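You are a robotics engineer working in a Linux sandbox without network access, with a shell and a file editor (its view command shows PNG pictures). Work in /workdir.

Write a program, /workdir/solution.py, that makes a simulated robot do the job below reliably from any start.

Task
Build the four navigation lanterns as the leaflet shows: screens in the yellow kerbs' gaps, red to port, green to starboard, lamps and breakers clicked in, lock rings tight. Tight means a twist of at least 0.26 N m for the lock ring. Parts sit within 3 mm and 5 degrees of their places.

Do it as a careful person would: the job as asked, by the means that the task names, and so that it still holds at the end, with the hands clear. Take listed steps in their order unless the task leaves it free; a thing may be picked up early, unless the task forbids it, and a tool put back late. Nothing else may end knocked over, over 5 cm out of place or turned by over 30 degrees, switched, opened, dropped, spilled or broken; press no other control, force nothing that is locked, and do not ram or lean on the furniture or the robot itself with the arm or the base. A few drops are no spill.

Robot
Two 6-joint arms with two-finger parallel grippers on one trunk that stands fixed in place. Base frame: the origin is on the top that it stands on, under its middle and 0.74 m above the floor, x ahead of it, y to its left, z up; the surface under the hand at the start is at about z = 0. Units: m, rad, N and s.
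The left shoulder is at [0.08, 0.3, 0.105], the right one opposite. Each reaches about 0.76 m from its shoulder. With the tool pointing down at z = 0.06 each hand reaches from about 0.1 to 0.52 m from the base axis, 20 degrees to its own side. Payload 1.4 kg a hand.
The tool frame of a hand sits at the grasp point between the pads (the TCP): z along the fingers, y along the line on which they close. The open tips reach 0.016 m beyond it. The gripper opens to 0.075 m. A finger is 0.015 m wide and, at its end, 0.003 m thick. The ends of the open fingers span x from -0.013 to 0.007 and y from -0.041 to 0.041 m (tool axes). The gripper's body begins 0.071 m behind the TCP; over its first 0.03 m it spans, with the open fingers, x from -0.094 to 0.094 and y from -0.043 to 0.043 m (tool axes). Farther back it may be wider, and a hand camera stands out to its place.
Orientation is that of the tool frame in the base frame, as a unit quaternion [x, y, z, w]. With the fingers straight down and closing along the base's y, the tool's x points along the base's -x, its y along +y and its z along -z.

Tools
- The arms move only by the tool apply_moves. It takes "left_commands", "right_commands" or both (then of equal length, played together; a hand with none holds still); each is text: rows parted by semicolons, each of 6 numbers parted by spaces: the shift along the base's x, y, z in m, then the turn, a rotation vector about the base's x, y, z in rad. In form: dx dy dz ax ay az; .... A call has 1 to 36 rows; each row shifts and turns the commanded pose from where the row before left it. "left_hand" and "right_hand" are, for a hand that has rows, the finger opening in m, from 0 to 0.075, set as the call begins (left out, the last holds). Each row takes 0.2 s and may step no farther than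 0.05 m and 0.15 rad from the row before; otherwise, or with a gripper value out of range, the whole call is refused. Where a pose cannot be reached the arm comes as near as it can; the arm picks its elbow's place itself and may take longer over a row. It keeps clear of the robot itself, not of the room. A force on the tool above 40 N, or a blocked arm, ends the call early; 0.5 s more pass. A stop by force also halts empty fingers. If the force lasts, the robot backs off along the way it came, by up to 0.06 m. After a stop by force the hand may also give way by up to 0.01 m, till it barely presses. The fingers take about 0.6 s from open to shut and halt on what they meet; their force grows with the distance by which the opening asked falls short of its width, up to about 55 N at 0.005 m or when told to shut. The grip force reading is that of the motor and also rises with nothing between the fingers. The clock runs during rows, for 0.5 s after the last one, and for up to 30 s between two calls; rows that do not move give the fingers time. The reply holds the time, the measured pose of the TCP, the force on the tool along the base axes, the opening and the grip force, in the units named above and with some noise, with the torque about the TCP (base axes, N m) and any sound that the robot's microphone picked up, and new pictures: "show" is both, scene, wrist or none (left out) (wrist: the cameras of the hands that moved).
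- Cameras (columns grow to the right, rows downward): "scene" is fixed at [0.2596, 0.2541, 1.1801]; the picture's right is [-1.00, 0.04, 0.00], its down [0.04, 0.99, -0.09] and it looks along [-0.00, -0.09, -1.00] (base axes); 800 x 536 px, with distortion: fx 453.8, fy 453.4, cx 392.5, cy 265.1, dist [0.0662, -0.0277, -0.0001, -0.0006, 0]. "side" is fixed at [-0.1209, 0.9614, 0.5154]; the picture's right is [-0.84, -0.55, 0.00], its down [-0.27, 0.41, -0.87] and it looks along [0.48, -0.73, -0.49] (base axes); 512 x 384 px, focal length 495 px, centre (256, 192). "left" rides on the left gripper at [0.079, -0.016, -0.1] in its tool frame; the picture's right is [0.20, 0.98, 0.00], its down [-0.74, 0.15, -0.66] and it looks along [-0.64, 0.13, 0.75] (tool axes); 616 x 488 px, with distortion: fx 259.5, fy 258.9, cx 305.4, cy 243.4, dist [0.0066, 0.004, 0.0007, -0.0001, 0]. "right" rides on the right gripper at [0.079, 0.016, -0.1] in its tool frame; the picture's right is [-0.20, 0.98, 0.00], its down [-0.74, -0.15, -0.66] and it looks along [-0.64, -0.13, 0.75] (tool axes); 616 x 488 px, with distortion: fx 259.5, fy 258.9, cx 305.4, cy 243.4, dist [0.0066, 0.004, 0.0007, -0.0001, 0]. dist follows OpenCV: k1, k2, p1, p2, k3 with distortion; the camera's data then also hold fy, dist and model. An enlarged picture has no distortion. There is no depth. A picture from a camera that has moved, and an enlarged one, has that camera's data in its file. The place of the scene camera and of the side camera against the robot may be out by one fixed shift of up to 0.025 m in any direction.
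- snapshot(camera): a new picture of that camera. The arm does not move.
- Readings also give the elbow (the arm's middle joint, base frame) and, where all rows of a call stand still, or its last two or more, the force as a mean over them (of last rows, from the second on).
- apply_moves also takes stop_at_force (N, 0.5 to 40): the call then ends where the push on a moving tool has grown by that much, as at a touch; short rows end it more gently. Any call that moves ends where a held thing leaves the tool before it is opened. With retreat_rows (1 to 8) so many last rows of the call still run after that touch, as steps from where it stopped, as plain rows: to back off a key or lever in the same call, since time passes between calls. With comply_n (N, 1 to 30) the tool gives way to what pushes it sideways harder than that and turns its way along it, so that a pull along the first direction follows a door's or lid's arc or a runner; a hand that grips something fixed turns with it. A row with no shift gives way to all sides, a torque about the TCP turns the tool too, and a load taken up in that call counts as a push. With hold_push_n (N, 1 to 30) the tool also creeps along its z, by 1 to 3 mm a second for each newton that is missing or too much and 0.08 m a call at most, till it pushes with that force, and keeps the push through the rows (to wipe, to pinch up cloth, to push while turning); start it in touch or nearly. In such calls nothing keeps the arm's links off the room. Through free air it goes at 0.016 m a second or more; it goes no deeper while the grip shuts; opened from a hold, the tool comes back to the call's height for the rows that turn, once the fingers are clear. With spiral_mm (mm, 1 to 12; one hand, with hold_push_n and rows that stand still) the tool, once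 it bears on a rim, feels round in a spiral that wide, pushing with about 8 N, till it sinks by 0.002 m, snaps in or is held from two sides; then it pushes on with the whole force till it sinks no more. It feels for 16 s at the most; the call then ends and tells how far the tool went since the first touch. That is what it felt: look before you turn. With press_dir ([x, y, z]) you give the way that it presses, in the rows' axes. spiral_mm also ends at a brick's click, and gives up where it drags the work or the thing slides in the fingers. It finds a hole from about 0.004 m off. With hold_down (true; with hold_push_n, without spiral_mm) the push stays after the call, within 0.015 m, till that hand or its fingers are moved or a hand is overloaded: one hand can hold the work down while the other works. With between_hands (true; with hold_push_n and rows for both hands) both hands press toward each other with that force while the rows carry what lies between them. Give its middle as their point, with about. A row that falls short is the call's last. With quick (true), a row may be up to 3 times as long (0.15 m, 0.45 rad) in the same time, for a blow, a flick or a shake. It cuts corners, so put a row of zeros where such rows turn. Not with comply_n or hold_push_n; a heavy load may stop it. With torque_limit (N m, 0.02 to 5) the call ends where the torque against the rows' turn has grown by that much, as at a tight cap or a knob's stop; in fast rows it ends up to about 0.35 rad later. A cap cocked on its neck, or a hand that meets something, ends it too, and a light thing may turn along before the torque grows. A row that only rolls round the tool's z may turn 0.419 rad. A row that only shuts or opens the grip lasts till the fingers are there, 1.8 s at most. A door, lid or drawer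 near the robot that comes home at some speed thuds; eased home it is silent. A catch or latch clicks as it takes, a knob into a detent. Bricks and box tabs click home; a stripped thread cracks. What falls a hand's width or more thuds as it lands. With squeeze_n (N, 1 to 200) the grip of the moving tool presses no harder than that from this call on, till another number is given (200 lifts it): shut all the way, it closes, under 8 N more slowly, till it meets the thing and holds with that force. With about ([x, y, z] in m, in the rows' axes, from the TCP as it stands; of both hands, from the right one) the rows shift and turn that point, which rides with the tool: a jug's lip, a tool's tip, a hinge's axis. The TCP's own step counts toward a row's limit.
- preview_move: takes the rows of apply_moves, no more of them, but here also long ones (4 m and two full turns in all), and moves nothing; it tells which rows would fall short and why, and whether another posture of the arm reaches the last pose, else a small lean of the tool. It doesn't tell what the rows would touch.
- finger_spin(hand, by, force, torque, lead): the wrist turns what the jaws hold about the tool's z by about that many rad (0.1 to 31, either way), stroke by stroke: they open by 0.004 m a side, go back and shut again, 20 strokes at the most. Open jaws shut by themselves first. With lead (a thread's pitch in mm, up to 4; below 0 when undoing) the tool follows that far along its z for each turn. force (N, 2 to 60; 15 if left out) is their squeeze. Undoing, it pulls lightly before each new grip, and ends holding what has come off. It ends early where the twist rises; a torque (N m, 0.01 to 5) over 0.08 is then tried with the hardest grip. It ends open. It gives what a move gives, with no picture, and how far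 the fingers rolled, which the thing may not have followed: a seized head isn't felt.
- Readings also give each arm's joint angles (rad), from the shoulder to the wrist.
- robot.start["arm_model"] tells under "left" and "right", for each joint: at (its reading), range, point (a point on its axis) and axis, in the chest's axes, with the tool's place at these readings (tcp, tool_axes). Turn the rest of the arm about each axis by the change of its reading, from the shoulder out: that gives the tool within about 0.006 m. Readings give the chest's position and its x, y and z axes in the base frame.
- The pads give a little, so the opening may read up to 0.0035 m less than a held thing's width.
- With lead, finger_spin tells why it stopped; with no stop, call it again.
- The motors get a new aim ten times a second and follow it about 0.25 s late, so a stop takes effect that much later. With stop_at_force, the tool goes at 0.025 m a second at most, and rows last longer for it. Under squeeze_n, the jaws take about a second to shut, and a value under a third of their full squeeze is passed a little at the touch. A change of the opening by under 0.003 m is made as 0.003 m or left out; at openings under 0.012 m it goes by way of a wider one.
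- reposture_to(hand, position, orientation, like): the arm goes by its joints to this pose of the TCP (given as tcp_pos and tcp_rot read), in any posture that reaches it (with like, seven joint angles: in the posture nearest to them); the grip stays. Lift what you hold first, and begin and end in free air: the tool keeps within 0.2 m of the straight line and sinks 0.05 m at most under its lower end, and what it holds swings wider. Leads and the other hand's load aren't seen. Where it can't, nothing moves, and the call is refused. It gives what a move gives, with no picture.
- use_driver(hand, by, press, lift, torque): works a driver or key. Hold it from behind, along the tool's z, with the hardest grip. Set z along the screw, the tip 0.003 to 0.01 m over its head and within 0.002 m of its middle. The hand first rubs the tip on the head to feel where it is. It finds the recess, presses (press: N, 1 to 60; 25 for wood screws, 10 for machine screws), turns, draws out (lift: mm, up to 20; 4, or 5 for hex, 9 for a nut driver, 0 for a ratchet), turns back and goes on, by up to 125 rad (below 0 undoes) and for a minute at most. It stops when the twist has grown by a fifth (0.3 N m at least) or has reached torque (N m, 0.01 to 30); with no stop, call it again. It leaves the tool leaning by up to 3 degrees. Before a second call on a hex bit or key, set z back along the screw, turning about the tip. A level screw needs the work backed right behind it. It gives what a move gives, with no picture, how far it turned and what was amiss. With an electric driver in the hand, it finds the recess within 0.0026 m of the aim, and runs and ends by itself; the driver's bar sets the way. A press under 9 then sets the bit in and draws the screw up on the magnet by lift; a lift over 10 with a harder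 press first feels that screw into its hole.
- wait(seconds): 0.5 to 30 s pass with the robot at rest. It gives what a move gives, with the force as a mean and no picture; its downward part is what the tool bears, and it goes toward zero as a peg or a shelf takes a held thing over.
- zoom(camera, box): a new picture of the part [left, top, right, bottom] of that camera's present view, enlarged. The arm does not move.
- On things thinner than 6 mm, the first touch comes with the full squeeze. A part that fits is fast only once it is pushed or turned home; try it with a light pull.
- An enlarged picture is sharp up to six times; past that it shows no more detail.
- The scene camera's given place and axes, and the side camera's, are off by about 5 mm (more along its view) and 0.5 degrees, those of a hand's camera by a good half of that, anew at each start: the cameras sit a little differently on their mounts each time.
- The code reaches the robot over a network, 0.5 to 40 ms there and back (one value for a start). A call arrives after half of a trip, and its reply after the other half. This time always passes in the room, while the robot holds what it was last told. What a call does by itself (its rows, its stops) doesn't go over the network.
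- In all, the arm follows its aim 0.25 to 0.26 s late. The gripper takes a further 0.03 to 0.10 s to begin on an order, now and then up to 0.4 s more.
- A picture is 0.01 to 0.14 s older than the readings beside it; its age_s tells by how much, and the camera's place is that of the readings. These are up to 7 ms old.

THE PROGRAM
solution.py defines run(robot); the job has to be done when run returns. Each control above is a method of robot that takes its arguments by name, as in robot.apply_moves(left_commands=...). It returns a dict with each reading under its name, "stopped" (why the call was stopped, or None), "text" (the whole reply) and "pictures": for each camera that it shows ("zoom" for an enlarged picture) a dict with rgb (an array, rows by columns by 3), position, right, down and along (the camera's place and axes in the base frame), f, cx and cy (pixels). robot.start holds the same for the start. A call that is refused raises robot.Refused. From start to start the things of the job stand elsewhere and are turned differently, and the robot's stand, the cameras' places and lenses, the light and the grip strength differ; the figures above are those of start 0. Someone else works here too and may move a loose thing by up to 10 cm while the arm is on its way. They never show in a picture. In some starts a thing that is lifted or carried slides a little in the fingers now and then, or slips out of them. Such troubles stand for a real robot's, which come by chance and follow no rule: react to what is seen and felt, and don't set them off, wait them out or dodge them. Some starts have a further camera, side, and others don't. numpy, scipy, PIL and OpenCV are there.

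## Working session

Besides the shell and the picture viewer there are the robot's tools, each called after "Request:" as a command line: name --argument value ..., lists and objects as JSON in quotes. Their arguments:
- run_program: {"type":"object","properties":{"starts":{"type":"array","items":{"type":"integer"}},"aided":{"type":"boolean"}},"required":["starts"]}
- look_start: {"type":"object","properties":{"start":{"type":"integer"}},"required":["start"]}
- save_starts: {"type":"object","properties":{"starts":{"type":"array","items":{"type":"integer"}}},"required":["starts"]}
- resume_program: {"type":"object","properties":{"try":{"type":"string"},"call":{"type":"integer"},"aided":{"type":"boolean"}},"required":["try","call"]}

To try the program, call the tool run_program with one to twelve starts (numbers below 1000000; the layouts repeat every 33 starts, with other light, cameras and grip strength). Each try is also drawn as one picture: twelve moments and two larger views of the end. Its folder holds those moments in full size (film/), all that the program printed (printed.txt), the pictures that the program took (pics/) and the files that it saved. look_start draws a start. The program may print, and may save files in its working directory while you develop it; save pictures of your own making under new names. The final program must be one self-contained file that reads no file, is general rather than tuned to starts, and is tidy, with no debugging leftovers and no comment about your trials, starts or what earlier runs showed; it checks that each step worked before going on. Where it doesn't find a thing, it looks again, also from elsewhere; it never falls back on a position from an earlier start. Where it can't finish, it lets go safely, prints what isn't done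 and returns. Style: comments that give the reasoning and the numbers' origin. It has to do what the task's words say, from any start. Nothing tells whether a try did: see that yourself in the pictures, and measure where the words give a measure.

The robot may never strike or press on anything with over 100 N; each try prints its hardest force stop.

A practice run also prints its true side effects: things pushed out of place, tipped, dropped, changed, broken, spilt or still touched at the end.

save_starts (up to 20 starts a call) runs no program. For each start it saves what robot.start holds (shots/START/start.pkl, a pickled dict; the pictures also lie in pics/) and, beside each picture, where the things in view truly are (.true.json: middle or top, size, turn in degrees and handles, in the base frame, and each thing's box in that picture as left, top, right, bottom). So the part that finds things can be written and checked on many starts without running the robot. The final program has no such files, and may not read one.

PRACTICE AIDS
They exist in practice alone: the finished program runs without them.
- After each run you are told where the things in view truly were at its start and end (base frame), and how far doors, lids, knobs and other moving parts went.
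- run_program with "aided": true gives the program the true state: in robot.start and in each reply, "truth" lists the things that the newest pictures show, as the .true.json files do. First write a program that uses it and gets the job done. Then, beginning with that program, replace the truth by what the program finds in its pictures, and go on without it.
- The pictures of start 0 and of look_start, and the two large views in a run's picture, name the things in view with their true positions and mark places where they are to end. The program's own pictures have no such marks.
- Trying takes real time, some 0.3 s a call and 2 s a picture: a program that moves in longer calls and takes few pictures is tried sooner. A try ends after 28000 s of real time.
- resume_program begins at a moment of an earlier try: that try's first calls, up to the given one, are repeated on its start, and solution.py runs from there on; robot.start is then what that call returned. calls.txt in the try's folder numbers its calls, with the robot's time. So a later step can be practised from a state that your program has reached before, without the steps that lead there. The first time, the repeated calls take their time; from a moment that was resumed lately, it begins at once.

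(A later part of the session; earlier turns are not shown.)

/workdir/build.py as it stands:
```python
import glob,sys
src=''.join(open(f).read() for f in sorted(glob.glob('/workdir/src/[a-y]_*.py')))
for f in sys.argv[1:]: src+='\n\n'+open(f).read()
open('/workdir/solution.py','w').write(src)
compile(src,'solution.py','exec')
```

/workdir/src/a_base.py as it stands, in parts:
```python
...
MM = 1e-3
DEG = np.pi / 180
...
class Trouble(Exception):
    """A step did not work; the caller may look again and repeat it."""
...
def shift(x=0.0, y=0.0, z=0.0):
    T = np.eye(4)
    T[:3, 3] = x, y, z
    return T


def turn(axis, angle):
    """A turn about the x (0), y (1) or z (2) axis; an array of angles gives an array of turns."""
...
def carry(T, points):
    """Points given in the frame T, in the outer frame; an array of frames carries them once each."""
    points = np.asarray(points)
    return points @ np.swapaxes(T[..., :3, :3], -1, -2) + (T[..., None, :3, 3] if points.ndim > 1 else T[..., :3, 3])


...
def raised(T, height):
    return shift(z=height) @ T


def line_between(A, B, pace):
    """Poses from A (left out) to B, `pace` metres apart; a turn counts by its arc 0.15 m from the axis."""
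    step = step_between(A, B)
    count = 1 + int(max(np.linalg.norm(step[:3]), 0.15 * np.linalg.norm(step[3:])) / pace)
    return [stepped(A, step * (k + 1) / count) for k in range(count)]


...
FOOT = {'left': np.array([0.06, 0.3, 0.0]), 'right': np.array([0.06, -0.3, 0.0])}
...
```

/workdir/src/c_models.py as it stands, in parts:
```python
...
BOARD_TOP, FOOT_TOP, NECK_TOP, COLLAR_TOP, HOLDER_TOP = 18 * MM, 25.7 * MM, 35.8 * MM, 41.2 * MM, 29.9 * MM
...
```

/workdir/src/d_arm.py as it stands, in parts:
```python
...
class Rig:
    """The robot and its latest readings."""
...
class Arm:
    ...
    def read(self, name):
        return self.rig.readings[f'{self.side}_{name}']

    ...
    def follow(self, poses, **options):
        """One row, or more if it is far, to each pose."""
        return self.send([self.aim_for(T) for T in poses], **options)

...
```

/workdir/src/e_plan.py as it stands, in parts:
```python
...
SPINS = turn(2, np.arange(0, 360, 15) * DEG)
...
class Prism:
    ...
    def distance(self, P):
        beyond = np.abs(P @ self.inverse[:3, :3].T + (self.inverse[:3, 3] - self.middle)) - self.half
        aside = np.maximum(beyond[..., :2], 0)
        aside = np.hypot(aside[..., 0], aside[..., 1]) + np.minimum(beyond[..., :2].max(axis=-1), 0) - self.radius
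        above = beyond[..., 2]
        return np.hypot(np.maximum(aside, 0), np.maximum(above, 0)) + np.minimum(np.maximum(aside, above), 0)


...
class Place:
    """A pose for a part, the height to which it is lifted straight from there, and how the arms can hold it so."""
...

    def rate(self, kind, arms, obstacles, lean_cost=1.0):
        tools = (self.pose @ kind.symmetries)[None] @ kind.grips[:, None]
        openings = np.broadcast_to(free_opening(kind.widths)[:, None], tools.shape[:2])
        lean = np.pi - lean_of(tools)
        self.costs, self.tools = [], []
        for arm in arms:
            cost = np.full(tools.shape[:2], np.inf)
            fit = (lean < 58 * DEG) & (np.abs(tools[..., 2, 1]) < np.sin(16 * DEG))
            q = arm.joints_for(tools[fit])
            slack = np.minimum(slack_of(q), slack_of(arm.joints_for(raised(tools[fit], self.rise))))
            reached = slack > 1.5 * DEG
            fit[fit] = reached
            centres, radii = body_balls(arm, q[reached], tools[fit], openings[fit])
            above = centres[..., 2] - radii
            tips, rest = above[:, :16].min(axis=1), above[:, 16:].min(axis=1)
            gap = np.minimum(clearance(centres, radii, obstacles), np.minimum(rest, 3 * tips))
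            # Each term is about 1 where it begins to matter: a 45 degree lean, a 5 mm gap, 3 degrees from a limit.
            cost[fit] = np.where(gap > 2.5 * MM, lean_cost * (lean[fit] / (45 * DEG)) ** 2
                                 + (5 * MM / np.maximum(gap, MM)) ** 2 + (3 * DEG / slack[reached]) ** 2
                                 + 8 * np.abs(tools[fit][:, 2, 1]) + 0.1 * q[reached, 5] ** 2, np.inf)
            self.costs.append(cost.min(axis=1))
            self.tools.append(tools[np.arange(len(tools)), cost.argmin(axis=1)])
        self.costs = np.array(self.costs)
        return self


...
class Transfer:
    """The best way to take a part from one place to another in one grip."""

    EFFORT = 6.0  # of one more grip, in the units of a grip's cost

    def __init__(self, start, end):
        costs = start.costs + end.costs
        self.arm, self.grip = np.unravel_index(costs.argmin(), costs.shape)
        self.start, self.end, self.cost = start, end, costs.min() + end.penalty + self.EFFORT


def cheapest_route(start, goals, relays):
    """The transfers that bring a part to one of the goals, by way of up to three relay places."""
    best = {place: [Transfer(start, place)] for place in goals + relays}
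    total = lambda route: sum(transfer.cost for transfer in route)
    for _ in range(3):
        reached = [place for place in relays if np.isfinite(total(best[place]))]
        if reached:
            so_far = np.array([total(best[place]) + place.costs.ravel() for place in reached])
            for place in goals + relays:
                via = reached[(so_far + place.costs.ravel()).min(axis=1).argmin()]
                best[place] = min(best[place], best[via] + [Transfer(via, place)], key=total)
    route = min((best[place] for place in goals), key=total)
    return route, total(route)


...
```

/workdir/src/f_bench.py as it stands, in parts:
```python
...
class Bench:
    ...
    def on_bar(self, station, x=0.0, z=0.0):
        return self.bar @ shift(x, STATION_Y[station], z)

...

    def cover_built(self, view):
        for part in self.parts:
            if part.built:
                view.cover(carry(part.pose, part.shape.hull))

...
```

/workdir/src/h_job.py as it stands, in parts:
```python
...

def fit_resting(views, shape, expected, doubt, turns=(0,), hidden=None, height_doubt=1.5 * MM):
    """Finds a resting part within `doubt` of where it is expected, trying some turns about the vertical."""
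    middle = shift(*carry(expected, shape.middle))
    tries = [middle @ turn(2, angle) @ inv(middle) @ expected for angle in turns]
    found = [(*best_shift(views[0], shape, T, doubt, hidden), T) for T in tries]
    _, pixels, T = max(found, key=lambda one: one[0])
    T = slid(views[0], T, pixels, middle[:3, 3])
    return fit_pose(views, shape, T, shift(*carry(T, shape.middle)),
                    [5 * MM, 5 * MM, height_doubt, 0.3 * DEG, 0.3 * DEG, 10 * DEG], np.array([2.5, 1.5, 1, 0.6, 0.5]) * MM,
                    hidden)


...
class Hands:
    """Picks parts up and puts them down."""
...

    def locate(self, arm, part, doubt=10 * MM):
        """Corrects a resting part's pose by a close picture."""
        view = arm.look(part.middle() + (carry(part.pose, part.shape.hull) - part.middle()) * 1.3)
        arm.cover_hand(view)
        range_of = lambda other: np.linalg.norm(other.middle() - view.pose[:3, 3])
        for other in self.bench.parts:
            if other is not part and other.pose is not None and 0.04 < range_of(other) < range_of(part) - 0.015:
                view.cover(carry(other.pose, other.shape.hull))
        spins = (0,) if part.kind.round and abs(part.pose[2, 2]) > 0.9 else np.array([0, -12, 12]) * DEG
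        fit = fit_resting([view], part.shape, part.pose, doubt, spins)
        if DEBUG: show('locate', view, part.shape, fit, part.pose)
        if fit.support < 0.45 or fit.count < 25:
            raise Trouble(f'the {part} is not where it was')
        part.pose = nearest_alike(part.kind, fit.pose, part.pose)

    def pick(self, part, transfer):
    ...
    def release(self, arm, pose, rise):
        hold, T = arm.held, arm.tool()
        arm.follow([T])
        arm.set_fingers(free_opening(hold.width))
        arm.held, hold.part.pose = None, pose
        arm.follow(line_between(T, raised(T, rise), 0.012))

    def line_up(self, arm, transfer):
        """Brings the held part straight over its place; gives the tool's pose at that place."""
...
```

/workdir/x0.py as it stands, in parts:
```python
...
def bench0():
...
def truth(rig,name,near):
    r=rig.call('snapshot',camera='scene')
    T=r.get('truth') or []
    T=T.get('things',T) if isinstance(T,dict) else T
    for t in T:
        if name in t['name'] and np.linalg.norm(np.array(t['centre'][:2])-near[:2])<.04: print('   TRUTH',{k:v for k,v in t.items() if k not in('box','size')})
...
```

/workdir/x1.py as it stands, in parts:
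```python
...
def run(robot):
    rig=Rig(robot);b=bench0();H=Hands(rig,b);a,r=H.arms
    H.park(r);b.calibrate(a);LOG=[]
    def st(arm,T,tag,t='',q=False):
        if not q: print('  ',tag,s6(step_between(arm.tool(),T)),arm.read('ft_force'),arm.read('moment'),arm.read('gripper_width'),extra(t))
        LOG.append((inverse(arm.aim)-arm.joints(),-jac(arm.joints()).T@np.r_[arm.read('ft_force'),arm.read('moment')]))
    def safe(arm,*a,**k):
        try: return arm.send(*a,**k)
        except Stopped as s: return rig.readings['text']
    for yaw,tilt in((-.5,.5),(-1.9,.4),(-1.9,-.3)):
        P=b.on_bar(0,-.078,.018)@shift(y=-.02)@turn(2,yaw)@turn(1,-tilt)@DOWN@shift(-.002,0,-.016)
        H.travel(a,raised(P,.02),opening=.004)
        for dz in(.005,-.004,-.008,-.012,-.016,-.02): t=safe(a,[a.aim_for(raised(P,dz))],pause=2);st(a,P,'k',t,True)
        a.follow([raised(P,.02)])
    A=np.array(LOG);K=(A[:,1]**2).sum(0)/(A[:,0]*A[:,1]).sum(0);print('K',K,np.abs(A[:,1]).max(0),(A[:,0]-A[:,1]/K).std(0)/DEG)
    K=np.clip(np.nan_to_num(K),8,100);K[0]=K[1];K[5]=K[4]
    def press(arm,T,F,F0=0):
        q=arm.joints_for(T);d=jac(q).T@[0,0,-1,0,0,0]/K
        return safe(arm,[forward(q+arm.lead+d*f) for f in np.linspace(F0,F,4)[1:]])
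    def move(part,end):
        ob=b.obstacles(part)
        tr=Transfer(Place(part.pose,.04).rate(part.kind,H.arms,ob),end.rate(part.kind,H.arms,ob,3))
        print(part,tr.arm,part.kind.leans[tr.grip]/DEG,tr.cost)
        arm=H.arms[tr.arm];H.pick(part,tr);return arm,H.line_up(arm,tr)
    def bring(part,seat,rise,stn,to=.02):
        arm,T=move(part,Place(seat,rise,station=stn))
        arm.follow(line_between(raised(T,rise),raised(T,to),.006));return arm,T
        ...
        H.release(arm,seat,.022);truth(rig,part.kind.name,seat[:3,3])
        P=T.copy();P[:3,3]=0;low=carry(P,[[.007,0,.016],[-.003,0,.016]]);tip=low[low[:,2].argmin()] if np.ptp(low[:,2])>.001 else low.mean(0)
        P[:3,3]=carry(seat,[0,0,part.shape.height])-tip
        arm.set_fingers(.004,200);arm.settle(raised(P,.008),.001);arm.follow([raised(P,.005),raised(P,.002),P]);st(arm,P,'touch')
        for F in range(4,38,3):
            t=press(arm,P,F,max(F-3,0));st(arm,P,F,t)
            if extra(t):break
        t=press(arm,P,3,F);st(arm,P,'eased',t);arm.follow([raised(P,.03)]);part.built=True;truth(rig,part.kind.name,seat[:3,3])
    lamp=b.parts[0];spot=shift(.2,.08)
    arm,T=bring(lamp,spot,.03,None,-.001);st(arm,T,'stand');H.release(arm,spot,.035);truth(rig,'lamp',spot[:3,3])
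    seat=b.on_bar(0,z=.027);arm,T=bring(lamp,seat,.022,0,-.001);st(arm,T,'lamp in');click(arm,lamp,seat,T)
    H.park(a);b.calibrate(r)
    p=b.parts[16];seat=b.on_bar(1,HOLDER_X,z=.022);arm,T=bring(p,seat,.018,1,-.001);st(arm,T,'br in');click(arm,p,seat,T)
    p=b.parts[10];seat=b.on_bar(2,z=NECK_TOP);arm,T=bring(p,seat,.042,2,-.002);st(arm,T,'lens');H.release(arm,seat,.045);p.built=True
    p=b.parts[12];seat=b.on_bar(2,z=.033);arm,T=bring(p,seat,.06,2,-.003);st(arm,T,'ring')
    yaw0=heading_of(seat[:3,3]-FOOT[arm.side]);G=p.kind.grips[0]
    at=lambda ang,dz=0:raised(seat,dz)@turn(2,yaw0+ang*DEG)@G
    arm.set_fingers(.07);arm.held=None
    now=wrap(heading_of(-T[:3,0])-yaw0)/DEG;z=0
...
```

```bash
cd /workdir && python3 - <<'E'
s=open('src/f_bench.py').read()
s=s.replace('''    def cover_built(''','''    def free_spots(self, part):
        """Spots on the bench where a part may be set down for a new grip, the roomiest and handiest first."""
        x, y = np.meshgrid(np.arange(-0.27, 0.24, 0.015), np.arange(-0.75, 0.75, 0.015))
        spots = carry(self.bar, np.c_[x.ravel(), y.ravel(), np.full(x.size, 5 * MM)])
        ranges = np.array([np.linalg.norm(spots - foot, axis=1) for foot in FOOT.values()])
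        room = np.min([obstacle.distance(spots) for obstacle in self.obstacles(part)], axis=0) - part.shape.radius
        # The arms are most nimble about 0.28 m from their feet; a spot that both reach is worth more.
        merit = (np.minimum(room, 0.06) - 0.15 * np.abs(ranges - 0.28).min(axis=0)
                 + 0.02 * np.clip((0.52 - ranges.max(axis=0)) / 0.1, 0, 1))
        merit[(room < 15 * MM) | (spots[:, 0] < 0.05) | (ranges.min(axis=0) > 0.5)] = -np.inf
        chosen = []
        while len(chosen) < 24 and np.isfinite(merit.max()):
            chosen.append(spots[merit.argmax()])
            merit[np.linalg.norm(spots - chosen[-1], axis=1) < 0.06] = -np.inf
        return [shift(x, y) for x, y, _ in chosen]

    def cover_built(''')
open('src/f_bench.py','w').write(s)
s=open('src/e_plan.py').read()
s=s.replace("def rate(self, kind, arms, obstacles, lean_cost=1.0):","def rate(self, kind, arms, obstacles):")
s=s.replace("fit = (lean < 58 * DEG) &","fit = (lean < (58 if self.station is None else 40) * DEG) &")
s=s.replace("lean_cost * (lean[fit] / (45 * DEG)) ** 2","(1 if self.station is None else 4) * (lean[fit] / (45 * DEG)) ** 2")
open('src/e_plan.py','w').write(s)
s=open('src/h_job.py').read()
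s=s.replace('''    def locate(''','''    def route(self, part, goals):
        """The transfers that bring a part to one of some places, setting it down on the way where it has to be."""
        kind, obstacles = part.kind, self.bench.obstacles(part)
        start, *goals = (place.rate(kind, self.arms, obstacles) for place in [Place(part.pose, LOOK_RISE)] + goals)
        route, cost = cheapest_route(start, goals, [])
        upright = part.pose[2, 2] > 0.9
        rests = [rest for rest in kind.rests if (rest[2, 2] > 0.9 or not upright) and rest[2, 2] > -0.9]
        relays, spots = [], self.bench.free_spots(part)
        for batch in (spots[:8], spots[8:]):
            if cost < 2 * Transfer.EFFORT * len(route) or not np.isfinite(start.costs.min()):
                break
            for spot, rest in itertools.product(batch, rests):
                spins = SPINS[:1] if kind.round and rest[2, 2] > 0.9 else SPINS[::2]
                relays += [Place(spot @ spin @ rest, LOOK_RISE).rate(kind, self.arms, obstacles) for spin in spins]
            route, cost = cheapest_route(start, goals, relays)
        if not np.isfinite(cost):
            raise Trouble(f'no arm can bring the {part} to its place')
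        return route

    def locate(''')
s=s.replace('''def fit_resting(''','''LOOK_RISE = 0.035  # from this far over its grip, the hand's camera sees a part clear of the fingers


def fit_resting(''')
open('src/h_job.py','w').write(s)
s=open('x1.py').read()
s=s.replace("""        ob=b.obstacles(part)
        tr=Transfer(Place(part.pose,.04).rate(part.kind,H.arms,ob),end.rate(part.kind,H.arms,ob,3))
        print(part,tr.arm,part.kind.leans[tr.grip]/DEG,tr.cost)
        arm=H.arms[tr.arm];H.pick(part,tr);return arm,H.line_up(arm,tr)
""","""        while True:
            R=H.route(part,[end]);tr=R[0]
            print(part,[(t.arm,round(part.kind.leans[t.grip]/DEG),round(t.cost,1),t.end.pose[:2,3]) for t in R])
            arm=H.arms[tr.arm];H.pick(part,tr);T=H.line_up(arm,tr)
            if tr.end is end: return arm,T
            arm.follow(line_between(raised(T,LOOK_RISE),raised(T,.004),.008)+[raised(T,.002),T,raised(T,-.001)]);st(arm,T,'down')
            pose=T@arm.held.pose;H.release(arm,pose,LOOK_RISE);truth(rig,part.kind.name,pose[:3,3])
""").replace("""    lamp=b.parts[0];spot=shift(.2,.08)
    arm,T=bring(lamp,spot,.03,None,-.001);st(arm,T,'stand');H.release(arm,spot,.035);truth(rig,'lamp',spot[:3,3])
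""","    lamp=b.parts[0]\n").replace("    K=np.clip(np.nan_to_num(K),8,100);K[0]=K[1];K[5]=K[4]","    print(np.c_[A[:,0,1:5]/DEG,A[:,1,1:5]]);K=np.array([80,80,80,40,40,15.])").replace("(-1.9,-.3)","(.3,.7)")
open('x1.py','w').write(s)
E
cat > t8.py <<'E'
from dev import *
exec(open('x0.py').read())
class R: start=pickle.load(open('shots/0/start.pkl','rb'))
import time
rig=Rig(R);b=bench0();H=Hands(rig,b)
for p,seat,rise in [(b.parts[k],b.on_bar(k,z=.027),.022) for k in range(4)]+[(b.parts[4+k],b.on_bar(s,z=NECK_TOP)@turn(2,a*DEG),.038) for k,(s,a) in enumerate(((0,-124),(3,124),(1,180),(2,0)))]:
    t=time.time()
    try: Rr=H.route(p,[Place(seat,rise,station=0)]);print(p,[(int(t.arm),round(p.kind.leans[t.grip]/DEG),float(round(t.cost,1)),t.end.pose[:2,3]) for t in Rr],round(time.time()-t,2))
    except Trouble as e: print(e)
E
python3 t8.py; python3 build.py x0.py x1.py
```

```text
lamp [(0, -90, 6.4, array([0.12, 0.59])), (0, -45, 9.1, array([0.12, 0.57])), (0, 0, 6.3, array([0.33, 0.18]))] 1.2
lamp [(0, -45, 10.7, array([0.12, 0.57])), (0, 0, 6.4, array([0.33, 0.09]))] 1.21
lamp [(0, 105, 7.0, array([0.17, 0.08])), (1, -45, 9.0, array([ 0.18, -0.55])), (1, 6, 6.5, array([0.33, 0.  ]))] 1.26
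lamp [(0, 90, 6.5, array([0.18, 0.1 ])), (1, -45, 9.1, array([ 0.18, -0.55])), (1, 0, 6.4, array([ 0.33, -0.09]))] 1.45
wide screen [(0, 6, 6.6, array([0.33, 0.18]))] 0.07
wide screen [(0, 35, 7.4, array([ 0.17, -0.1 ])), (1, 0, 6.3, array([ 0.33, -0.09]))] 2.63
narrow screen [(0, 0, 6.5, array([0.33, 0.09]))] 0.03
medium screen [(0, 14, 6.9, array([0.33, 0.  ]))] 0.05
```

```bash
cd /workdir && python3 - <<'E'
s=open('src/e_plan.py').read()
s=s.replace('''    EFFORT = 6.0  # of one more grip, in the units of a grip's cost
''','''    EFFORT, PER_METRE = 6.0, 4.0  # of one more grip and of carrying, in the units of a grip's cost
''').replace('''        self.start, self.end, self.cost = start, end, costs.min() + end.penalty + self.EFFORT
''','''        self.start, self.end = start, end
        self.cost = (costs.min() + end.penalty + self.EFFORT
                     + self.PER_METRE * np.linalg.norm(end.pose[:3, 3] - start.pose[:3, 3]))
''').replace('''            for place in goals + relays:
                via = reached[(so_far + place.costs.ravel()).min(axis=1).argmin()]
''','''            spots = np.array([place.pose[:3, 3] for place in reached])
            for place in goals + relays:
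                carrying = Transfer.PER_METRE * np.linalg.norm(spots - place.pose[:3, 3], axis=1)
                via = reached[((so_far + place.costs.ravel()).min(axis=1) + carrying).argmin()]
''')
open('src/e_plan.py','w').write(s)
E
python3 t8.py; python3 build.py x0.py x1.py
```

```text
lamp [(0, -90, 8.1, array([0.07, 0.09])), (0, -45, 9.2, array([0.06, 0.11])), (0, 0, 7.5, array([0.33, 0.18]))] 1.08
lamp [(0, -45, 12.3, array([0.06, 0.11])), (0, 0, 7.5, array([0.33, 0.09]))] 1.08
lamp [(0, 105, 8.9, array([0.17, 0.08])), (1, -45, 9.6, array([0.11, 0.06])), (0, 6, 7.4, array([0.33, 0.  ]))] 1.05
lamp [(0, 90, 6.7, array([ 0.17, -0.02])), (1, -45, 9.4, array([ 0.17, -0.1 ])), (1, 0, 7.0, array([ 0.33, -0.09]))] 1.3
wide screen [(0, 6, 7.0, array([0.33, 0.18]))] 0.06
wide screen [(0, 35, 9.8, array([0.17, 0.07])), (1, 0, 7.2, array([ 0.33, -0.09]))] 2.42
narrow screen [(0, 0, 7.8, array([0.33, 0.09]))] 0.03
medium screen [(0, 14, 8.1, array([0.33, 0.  ]))] 0.05
```

Request:
run_program --starts '[0]' --aided true

```text
start 0: the program ran to its end; ended at 461 s after 282 calls; force stops 0; side effects: none; picture: runs/011_start0/film.png
truly, at the start (base frame, m): wide light screen middle [0.436, 0.162, 0.018], turned -22.0 degrees; red lantern lens middle [0.078, -0.13, 0.025], turned -29.0 degrees; narrow light screen middle [0.336, 0.421, 0.018], turned 101.0 degrees; clear lantern lens middle [0.168, -0.327, 0.025], turned -142.0 degrees; medium light screen middle [0.452, 0.262, 0.018], turned -5.0 degrees; clear lantern lens middle [0.426, -0.107, 0.025], turned 179.0 degrees; wide light screen middle [0.536, 0.557, 0.018], turned -36.0 degrees; green lantern lens middle [0.535, -0.146, 0.025], turned -108.0 degrees; lantern lamp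 middle [0.424, 0.316, 0.009], turned -1.0 degrees; lock ring middle [0.148, 0.157, 0.007], turned -25.0 degrees; three amp blade breaker middle [0.291, -0.354, 0.022], turned -107.0 degrees; lantern lamp middle [0.517, 0.427, 0.009], turned -28.0 degrees; lock ring middle [0.224, 0.564, 0.007], turned 78.0 degrees; ten amp blade breaker middle [0.317, -0.268, 0.022], turned -107.0 degrees; lantern lamp middle [0.34, 0.369, 0.009], turned -29.0 degrees; lock ring middle [0.395, 0.541, 0.007], turned 125.0 degrees
truly, at the end (base frame, m): wide light screen middle [0.436, 0.162, 0.018], turned -22.0 degrees; red lantern lens middle [0.078, -0.13, 0.025], turned -29.0 degrees; narrow light screen middle [0.336, 0.421, 0.018], turned 101.0 degrees; clear lantern lens middle [0.168, -0.327, 0.025], turned -142.0 degrees; medium light screen middle [0.452, 0.262, 0.018], turned -5.0 degrees; clear lantern lens middle [0.334, 0.004, 0.061], turned -152.0 degrees; wide light screen middle [0.536, 0.557, 0.018], turned -36.0 degrees; green lantern lens middle [0.535, -0.146, 0.025], turned -108.0 degrees; lantern lamp middle [0.424, 0.316, 0.009], turned -1.0 degrees; lock ring middle [0.334, 0.005, 0.036], turned 33.0 degrees; three amp blade breaker middle [0.291, -0.354, 0.022], turned -106.0 degrees; lantern lamp middle [0.517, 0.427, 0.009], turned -28.0 degrees; lock ring middle [0.224, 0.564, 0.007], turned 78.0 degrees; ten amp blade breaker middle [0.278, 0.095, 0.039], turned -89.0 degrees; lantern lamp middle [0.334, 0.185, 0.047], turned -176.0 degrees; lock ring middle [0.395, 0.541, 0.007], turned 125.0 degrees
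-5.15] [-0.9, 0.0, 0.9] [-0.04, -0.01, 0.88] 0.057 []
   tight 24 [ 0.07  0.21  5.31  0.2  -0.42 -6.18] [6.0, -4.3, 1.4] [-0.17, 0.22, 0.97] 0.057 []
   tight 21 [-0.1   0.15  5.54  0.28 -0.26 -6.73] [-0.2, -2.2, 0.6] [0.21, 0.11, 0.95] 0.057 []
   tight 18 [ 1.17 -0.28  5.74  0.36 -0.71 -6.26] [0.8, 0.0, -0.3] [0.09, 0.03, 0.83] 0.0573 []
   tight 15 [ 2.1  -1.06  5.97 -0.01 -0.71 -4.3 ] [-6.4, 6.5, 0.0] [0.04, -0.09, 0.64] 0.0573 []
   tight 12 [ 1.4  -0.58  5.77  0.06 -0.34 -3.26] [-2.0, 2.3, 0.4] [0.26, -0.03, 0.44] 0.057 []
   tight 9 [ 0.43 -0.11  5.84  0.26 -0.2  -4.7 ] [2.4, -2.8, 0.2] [-0.1, 0.1, 0.74] 0.057 []
   tight 6 [ 0.03  0.25  5.98  0.32 -0.14 -5.77] [0.7, -0.7, 0.7] [0.19, 0.03, 0.84] 0.057 []
   tight 3 [-0.37  0.5   5.85  0.45 -0.   -6.23] [-2.4, 0.3, 0.0] [0.24, -0.02, 0.91] 0.057 []
   tight 0 [-0.15  0.45  6.03  0.16 -0.09 -4.8 ] [0.8, -0.6, 1.7] [0.17, -0.08, 0.63] 0.057 []
   tight -3 [ 0.49 -0.19  6.05  0.12 -0.14 -3.74] [-1.5, 1.6, -0.7] [-0.14, 0.07, 0.63] 0.057 []
   tight -6 [ 0.31  0.01  6.21  0.4  -0.18 -5.46] [-2.3, 2.6, 0.6] [0.12, -0.22, 0.81] 0.057 []
   tight -9 [-0.73  1.33  5.68  0.44  0.25 -5.41] [2.0, -2.3, 1.2] [0.07, 0.02, 0.77] 0.057 []
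   tight -12 [-0.97  2.01  5.94  0.7   0.06 -5.6 ] [-1.0, -0.6, 0.8] [0.2, -0.25, 0.85] 0.057 []
   tight -15 [-2.02  4.28  5.78  1.37  0.49 -3.86] [2.6, -3.5, 1.3] [0.15, 0.03, 0.53] 0.057 []
   tight -18 [-2.39  5.43  5.61  1.36  0.69 -3.57] [-0.6, -0.1, 0.6] [-0.04, 0.04, 0.58] 0.0566 []
   tight -21 [-2.63  6.71  5.65  1.73  0.66 -4.15] [2.3, -2.0, 1.9] [0.06, -0.25, 0.63] 0.0566 []
   tight -24 [-2.91  8.33  5.22  2.09  0.86 -2.12] [3.6, -6.6, 0.8] [0.01, -0.05, 0.35] 0.0554 []
   tight -27 [-2.46  9.11  5.52  2.5   1.05 -3.04] [-2.4, 1.9, -0.1] [0.01, -0.13, 0.54] 0.055 []
   tight -30 [-3.71 10.78  5.17  2.92  1.05 -1.06] [4.4, -8.5, 2.3] [0.1, -0.01, 0.24] 0.0534 []
   tight -33 [-2.65 12.85  5.43  3.09  0.8   0.43] [1.4, -2.6, 3.4] [-0.02, 0.03, -0.12] 0.0518 []
   tight -36 [-2.03 14.36  5.06  3.25  0.56  0.74] [5.9, -10.3, 2.4] [0.11, 0.11, 0.06] 0.0502 []
   tight -39 [-1.59 14.99  5.5   3.44  0.6  -0.3 ] [-4.8, 3.6, -0.1] [-0.04, -0.25, 0.04] 0.0496 []
   tight -42 [ 1.75 31.81  5.43  7.19  0.14  1.53] [-4.3, 6.6, -1.7] [-0.09, -0.03, -0.07] 0.0 ['stopped in row 1 (left hand): the held thing left the tool; the commanded pose is now the measured one']
   TRUTH {'name': 'lock ring', 'centre': [0.334, 0.005, 0.036], 'yaw': 33.0, 'tilt': 0, 'foot_top_z': [0.029, 0.043]}
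```

```bash
cd /workdir; grep -v -E "settle|at grip|gripped|sight" runs/011_start0/printed.txt | cut -c1-200 | head -85
```

```text
K [144.88  82.77  87.77   7.9   53.25  23.29] [1.3  4.01 4.31 0.7  0.49 0.25] [0.14 0.25 0.32 1.48 0.31 0.18]
[[ 0.36  0.18 -0.45 -0.09  0.14  0.06 -0.15 -0.02]
 [ 1.08  0.92 -1.76 -0.02  1.75  2.47  0.34  0.12]
 [ 1.49  1.62 -2.85  0.02  2.28  2.96  0.19  0.01]
 [ 2.01  2.19 -3.82 -0.09  2.75  3.17 -0.27  0.05]
 [ 2.68  2.33 -4.47  0.01  3.22  3.81 -0.19 -0.01]
 [ 3.34  2.79 -5.44  0.1   3.98  4.31 -0.7   0.11]
 [ 0.52  0.08 -0.29 -0.46  0.29  0.52  0.18  0.16]
 [ 0.87  0.79 -1.43 -0.35  1.26  1.54  0.06  0.25]
 [ 1.23  1.43 -2.42 -0.35  2.18  2.64  0.12  0.12]
 [ 1.75  1.91 -3.26 -0.41  2.68  3.32  0.16 -0.05]
 [ 2.35  2.33 -4.06 -0.32  3.5   3.91 -0.19  0.32]
 [ 2.82  2.89 -5.01 -0.44  3.9   4.16 -0.45  0.22]
 [ 0.14  0.45 -0.54  0.23  0.1   0.16  0.03 -0.06]
 [ 0.7   1.23 -1.75 -0.13  1.34  1.69  0.11 -0.07]
 [ 1.15  1.79 -2.72 -0.38  1.92  2.11 -0.22 -0.35]
 [ 1.7   2.22 -3.58 -0.75  2.66  2.49 -0.6  -0.45]
 [ 2.16  2.81 -4.76 -0.93  3.52  3.81 -0.35 -0.49]
 [ 2.5   3.1  -5.57 -1.31  4.01  4.27 -0.49 -0.46]]
lamp [(np.int64(0), -90, np.float64(7.8), array([0.19, 0.05])), (np.int64(0), -45, np.float64(9.6), array([0.17, 0.06])), (np.int64(0), 0, np.float64(7.2), array([0.33, 0.18]))]
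   1 locate 0.53 140 [ 0.86 -1.28 -0.03  0.11  0.2  -0.22]
   2 hold 0.59 100 [-0.42  0.02  0.87  0.53  0.95  0.18]
   down [-0.61 -0.24 -1.27  0.1   0.05 -0.21] [0.6, 0.4, -0.2] [-0.01, 0.01, -0.02] 0.017 ['']
   TRUTH {'name': 'lantern lamp', 'centre': [0.17, 0.066, 0.009], 'yaw': -120.0, 'tilt': 90, 'foot_top_z': [0.0, 0.019]}
lamp [(np.int64(0), -45, np.float64(9.8), array([0.17, 0.06])), (np.int64(0), 0, np.float64(7.2), array([0.33, 0.18]))]
   3 locate 0.62 134 [-2.15  1.05  1.36  0.21  0.36  0.12]
   4 hold 0.56 100 [ 0.78 -0.47  2.91 -3.61  0.28  2.68]
   down [-1.76  1.65 -5.94  1.08  0.41 -0.37] [0.6, 1.6, 3.8] [0.09, 0.03, 0.01] 0.0166 ['']
   TRUTH {'name': 'lantern lamp', 'centre': [0.171, 0.067, 0.021], 'yaw': 143.0, 'tilt': 0, 'foot_top_z': [0.0, 0.042]}
lamp [(np.int64(0), 0, np.float64(7.2), array([0.33, 0.18]))]
   5 locate 0.52 138 [ 1.91  1.59  0.9  -0.26 -0.24  0.26]
   6 hold 0.72 98 [-0.36 -0.29  0.3  -0.14 -0.85 -0.05]
   lamp in [ 0.15 -0.09 -2.18 -0.29  0.35  0.  ] [1.6, 0.5, 5.1] [-0.05, -0.03, 0.0] 0.0166 ['']
   TRUTH {'name': 'lantern lamp', 'centre': [0.334, 0.185, 0.049], 'yaw': -176.0, 'tilt': 0, 'foot_top_z': [0.028, 0.07]}
   touch [-0.94 -1.01 -1.37  0.19  0.23  0.02] [-0.1, -0.3, 3.1] [0.03, 0.07, 0.05] 0.0035 ['']
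   4 [-0.18 -0.36 -0.99  0.03  0.15  0.13] [1.3, -0.5, 3.9] [-0.03, 0.01, 0.01] 0.0035 []
   7 [-0.09 -0.   -0.56  0.06  0.25  0.35] [2.5, 0.5, 7.5] [0.03, 0.03, -0.02] 0.0035 []
   10 [-0.   -0.65 -0.22  0.01  0.04  0.24] [0.6, 0.1, 9.4] [0.03, 0.05, 0.0] 0.0035 []
   13 [ 0.16 -0.28  0.15 -0.14 -0.04  0.35] [2.5, -0.4, 12.4] [-0.01, 0.03, -0.01] 0.0035 []
   16 [ 0.63 -0.19  0.92 -0.16 -0.15  0.46] [1.1, 0.4, 13.5] [-0.01, 0.04, -0.01] 0.0035 []
   19 [-0.19 -0.37  1.88 -0.19 -0.26  0.34] [0.2, -0.1, 15.5] [0.02, 0.03, 0.0] 0.0035 ['heard: snap']
   eased [-0.22 -1.05 -0.26 -0.24 -0.02  0.35] [-0.2, -0.2, 2.4] [0.02, 0.01, 0.04] 0.0035 []
   TRUTH {'name': 'lantern lamp', 'centre': [0.334, 0.185, 0.047], 'yaw': -176.0, 'tilt': 0, 'foot_top_z': [0.026, 0.068]}
red breaker [(np.int64(1), 6, np.float64(8.5), array([0.28, 0.09]))]
   7 locate 0.73 93 [ 0.46 -2.79 -0.84  0.22  0.25 -0.56]
   8 hold 0.72 50 [ 0.64 -0.34 -0.85 -0.4   3.55 -0.89]
   br in [ 0.06  0.06 -0.36 -0.36 -0.39  0.23] [1.5, 2.4, 2.4] [-0.07, 0.02, 0.0] 0.0192 ['']
   TRUTH {'name': 'ten amp blade breaker', 'centre': [0.278, 0.095, 0.04], 'yaw': -89.0, 'tilt': 0, 'foot_top_z': [0.023, 0.057]}
   touch [ 0.3   0.3  -2.21 -0.25  0.07  0.24] [1.8, 4.6, 3.7] [-0.01, 0.01, -0.01] 0.0042 ['']
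   4 [ 0.48  0.32 -1.01 -0.25  0.07  0.24] [-1.3, -0.7, 4.2] [-0.01, 0.04, 0.01] 0.0042 []
   7 [ 0.57  0.42 -0.51 -0.25  0.07  0.24] [-0.3, -0.9, 6.3] [0.01, 0.01, -0.03] 0.0042 []
   10 [ 0.55  0.43 -0.11 -0.37 -0.16  0.34] [0.2, 1.0, 10.0] [-0.03, 0.0, -0.02] 0.0042 []
   13 [ 0.84  0.42  0.43 -0.13 -0.27  0.25] [-0.4, -1.6, 11.4] [0.04, -0.03, 0.03] 0.0042 []
   16 [ 2.11  0.12  1.57 -0.11 -0.61  0.14] [2.3, 2.1, 16.2] [-0.03, 0.04, 0.0] 0.0042 ['heard: snap']
   eased [ 0.85  0.42 -0.6  -0.35 -0.38  0.23] [3.6, 4.9, 6.8] [-0.07, 0.06, -0.01] 0.0042 []
   TRUTH {'name': 'ten amp blade breaker', 'centre': [0.278, 0.095, 0.039], 'yaw': -89.0, 'tilt': 0, 'foot_top_z': [0.022, 0.056]}
clear lens [(np.int64(1), 14, np.float64(7.3), array([0.33, 0.  ]))]
   9 locate 0.92 320 [ 0.54 -1.9   0.4   0.09 -0.38 -0.  ]
   10 hold 0.95 278 [ 1.09 -0.02 -0.01 -0.12  0.02 -0.2 ]
   lens [ 0.02  0.02 -0.24  0.17 -0.07  0.15] [2.6, 1.7, 3.8] [-0.02, -0.04, -0.01] 0.0413 ['']
lock ring [(np.int64(0), 0, np.float64(7.8), array([0.33, 0.  ]))]
   11 locate 0.66 295 [-0.17 -2.52 -0.14  0.5   0.25  0.17]
   12 hold 0.85 278 [ 0.4  -0.16 -0.75  0.38  0.25 -0.33]
   ring [ 0.1   0.39 -0.72  0.25  0.28  0.36] [3.8, -3.0, 2.1] [0.1, 0.05, 0.03] 0.0573 ['']
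   s0 30 [ 1.87 -0.3  -1.67  0.27  0.05 -0.16] [2.6, -1.5, 1.7] [0.06, -0.05, 0.08] 0.057 []
   s0 0 [ 1.5  -1.27 -1.43  0.08  0.   -0.32] [-4.5, 4.8, 0.3] [0.05, -0.04, 0.11] 0.057 []
   s0 -30 [ 0.67 -1.53 -1.71  0.07  0.12 -0.4 ] [5.3, -6.0, 3.5] [0.16, 0.15, 0.09] 0.057 []
   s0 -60 [-0.26 -1.7  -1.14  0.08  0.07 -0.56] [-0.4, 1.0, 2.3] [-0.03, 0.01, 0.09] 0.057 []
   TRUTH {'name': 'lock ring', 'centre': [0.334, 0.005, 0.039], 'yaw': -69.0, 'tilt': 0, 'foot_top_z': [0.032, 0.046]}
   s1 30 [ 3.28 -1.08  0.46 -0.25 -0.33 -0.17] [-4.2, 4.4, -0.2] [0.15, 0.13, 0.06] 0.057 []
   s1 0 [ 2.7  -2.63  0.66 -0.67 -0.29 -0.12] [-5.9, 6.4, -0.1] [-0.02, -0.14, 0.04] 0.057 []
   s1 -30 [ 0.73 -3.48  0.53 -0.56  0.05 -0.4 ] [-3.5, 2.2, -0.6] [0.19, -0.48, 0.11] 0.057 []
   s1 -60 [-1.02 -3.37  0.54 -0.69  0.34 -0.55] [-1.2, 1.4, 0.7] [0.1, -0.08, 0.13] 0.057 []
   TRUTH {'name': 'lock ring', 'centre': [0.334, 0.005, 0.039], 'yaw': 172.0, 'tilt': 0, 'foot_top_z': [0.032, 0.046]}
   s2 30 [ 3.36 -2.3   1.41 -0.42 -0.77 -0.41] [-5.0, 6.1, -0.5] [0.21, -0.25, 0.11] 0.057 []
   s2 0 [ 3.1  -3.3   1.09 -0.76 -0.5  -0.38] [3.9, -4.4, 2.1] [0.2, -0.4, 0.09] 0.057 []
   s2 -30 [ 0.52 -4.75  1.03 -0.97  0.08 -0.56] [4.2, -6.8, 1.2] [0.22, 0.01, 0.11] 0.057 []
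   s2 -60 [-0.98 -3.98  1.49 -1.14  0.57 -0.44] [6.2, -7.1, 2.3] [0.26, 0.19, 0.12] 0.057 []
   TRUTH {'name': 'lock ring', 'centre': [0.334, 0.005, 0.038], 'yaw': 52.0, 'tilt': 0, 'foot_top_z': [0.031, 0.045]}
   s3 30 [ 3.06 -2.17  3.23 -0.24 -0.34 -0.17] [-4.3, 3.1, -0.1] [0.27, -0.09, 0.08] 0.057 []
   s3 0 [ 2.96 -3.25  3.35 -0.67 -0.29 -0.12] [-2.5, 3.6, 0.5] [0.04, -0.11, 0.08] 0.057 []
   s3 -30 [ 1.14 -4.17  3.49 -1.03 -0.16 -0.57] [-4.9, 5.4, -0.4] [0.06, -0.59, 0.14] 0.057 []
   s3 -60 [-1.14 -4.07  3.49 -0.7   0.18 -0.55] [-4.0, 5.0, 0.4] [-0.06, -0.35, 0.14] 0.057 []
   TRUTH {'name': 'lock ring', 'centre': [0.334, 0.005, 0.037], 'yaw': -67.0, 'tilt': 0, 'foot_top_z': [0.03, 0.044]}
   s4 30 [ 3.5  -1.57  4.8  -0.28 -0.55 -0.41] [1.4, -2.1, 1.2] [0.4, -0.06, 0.14] 0.057 []
```

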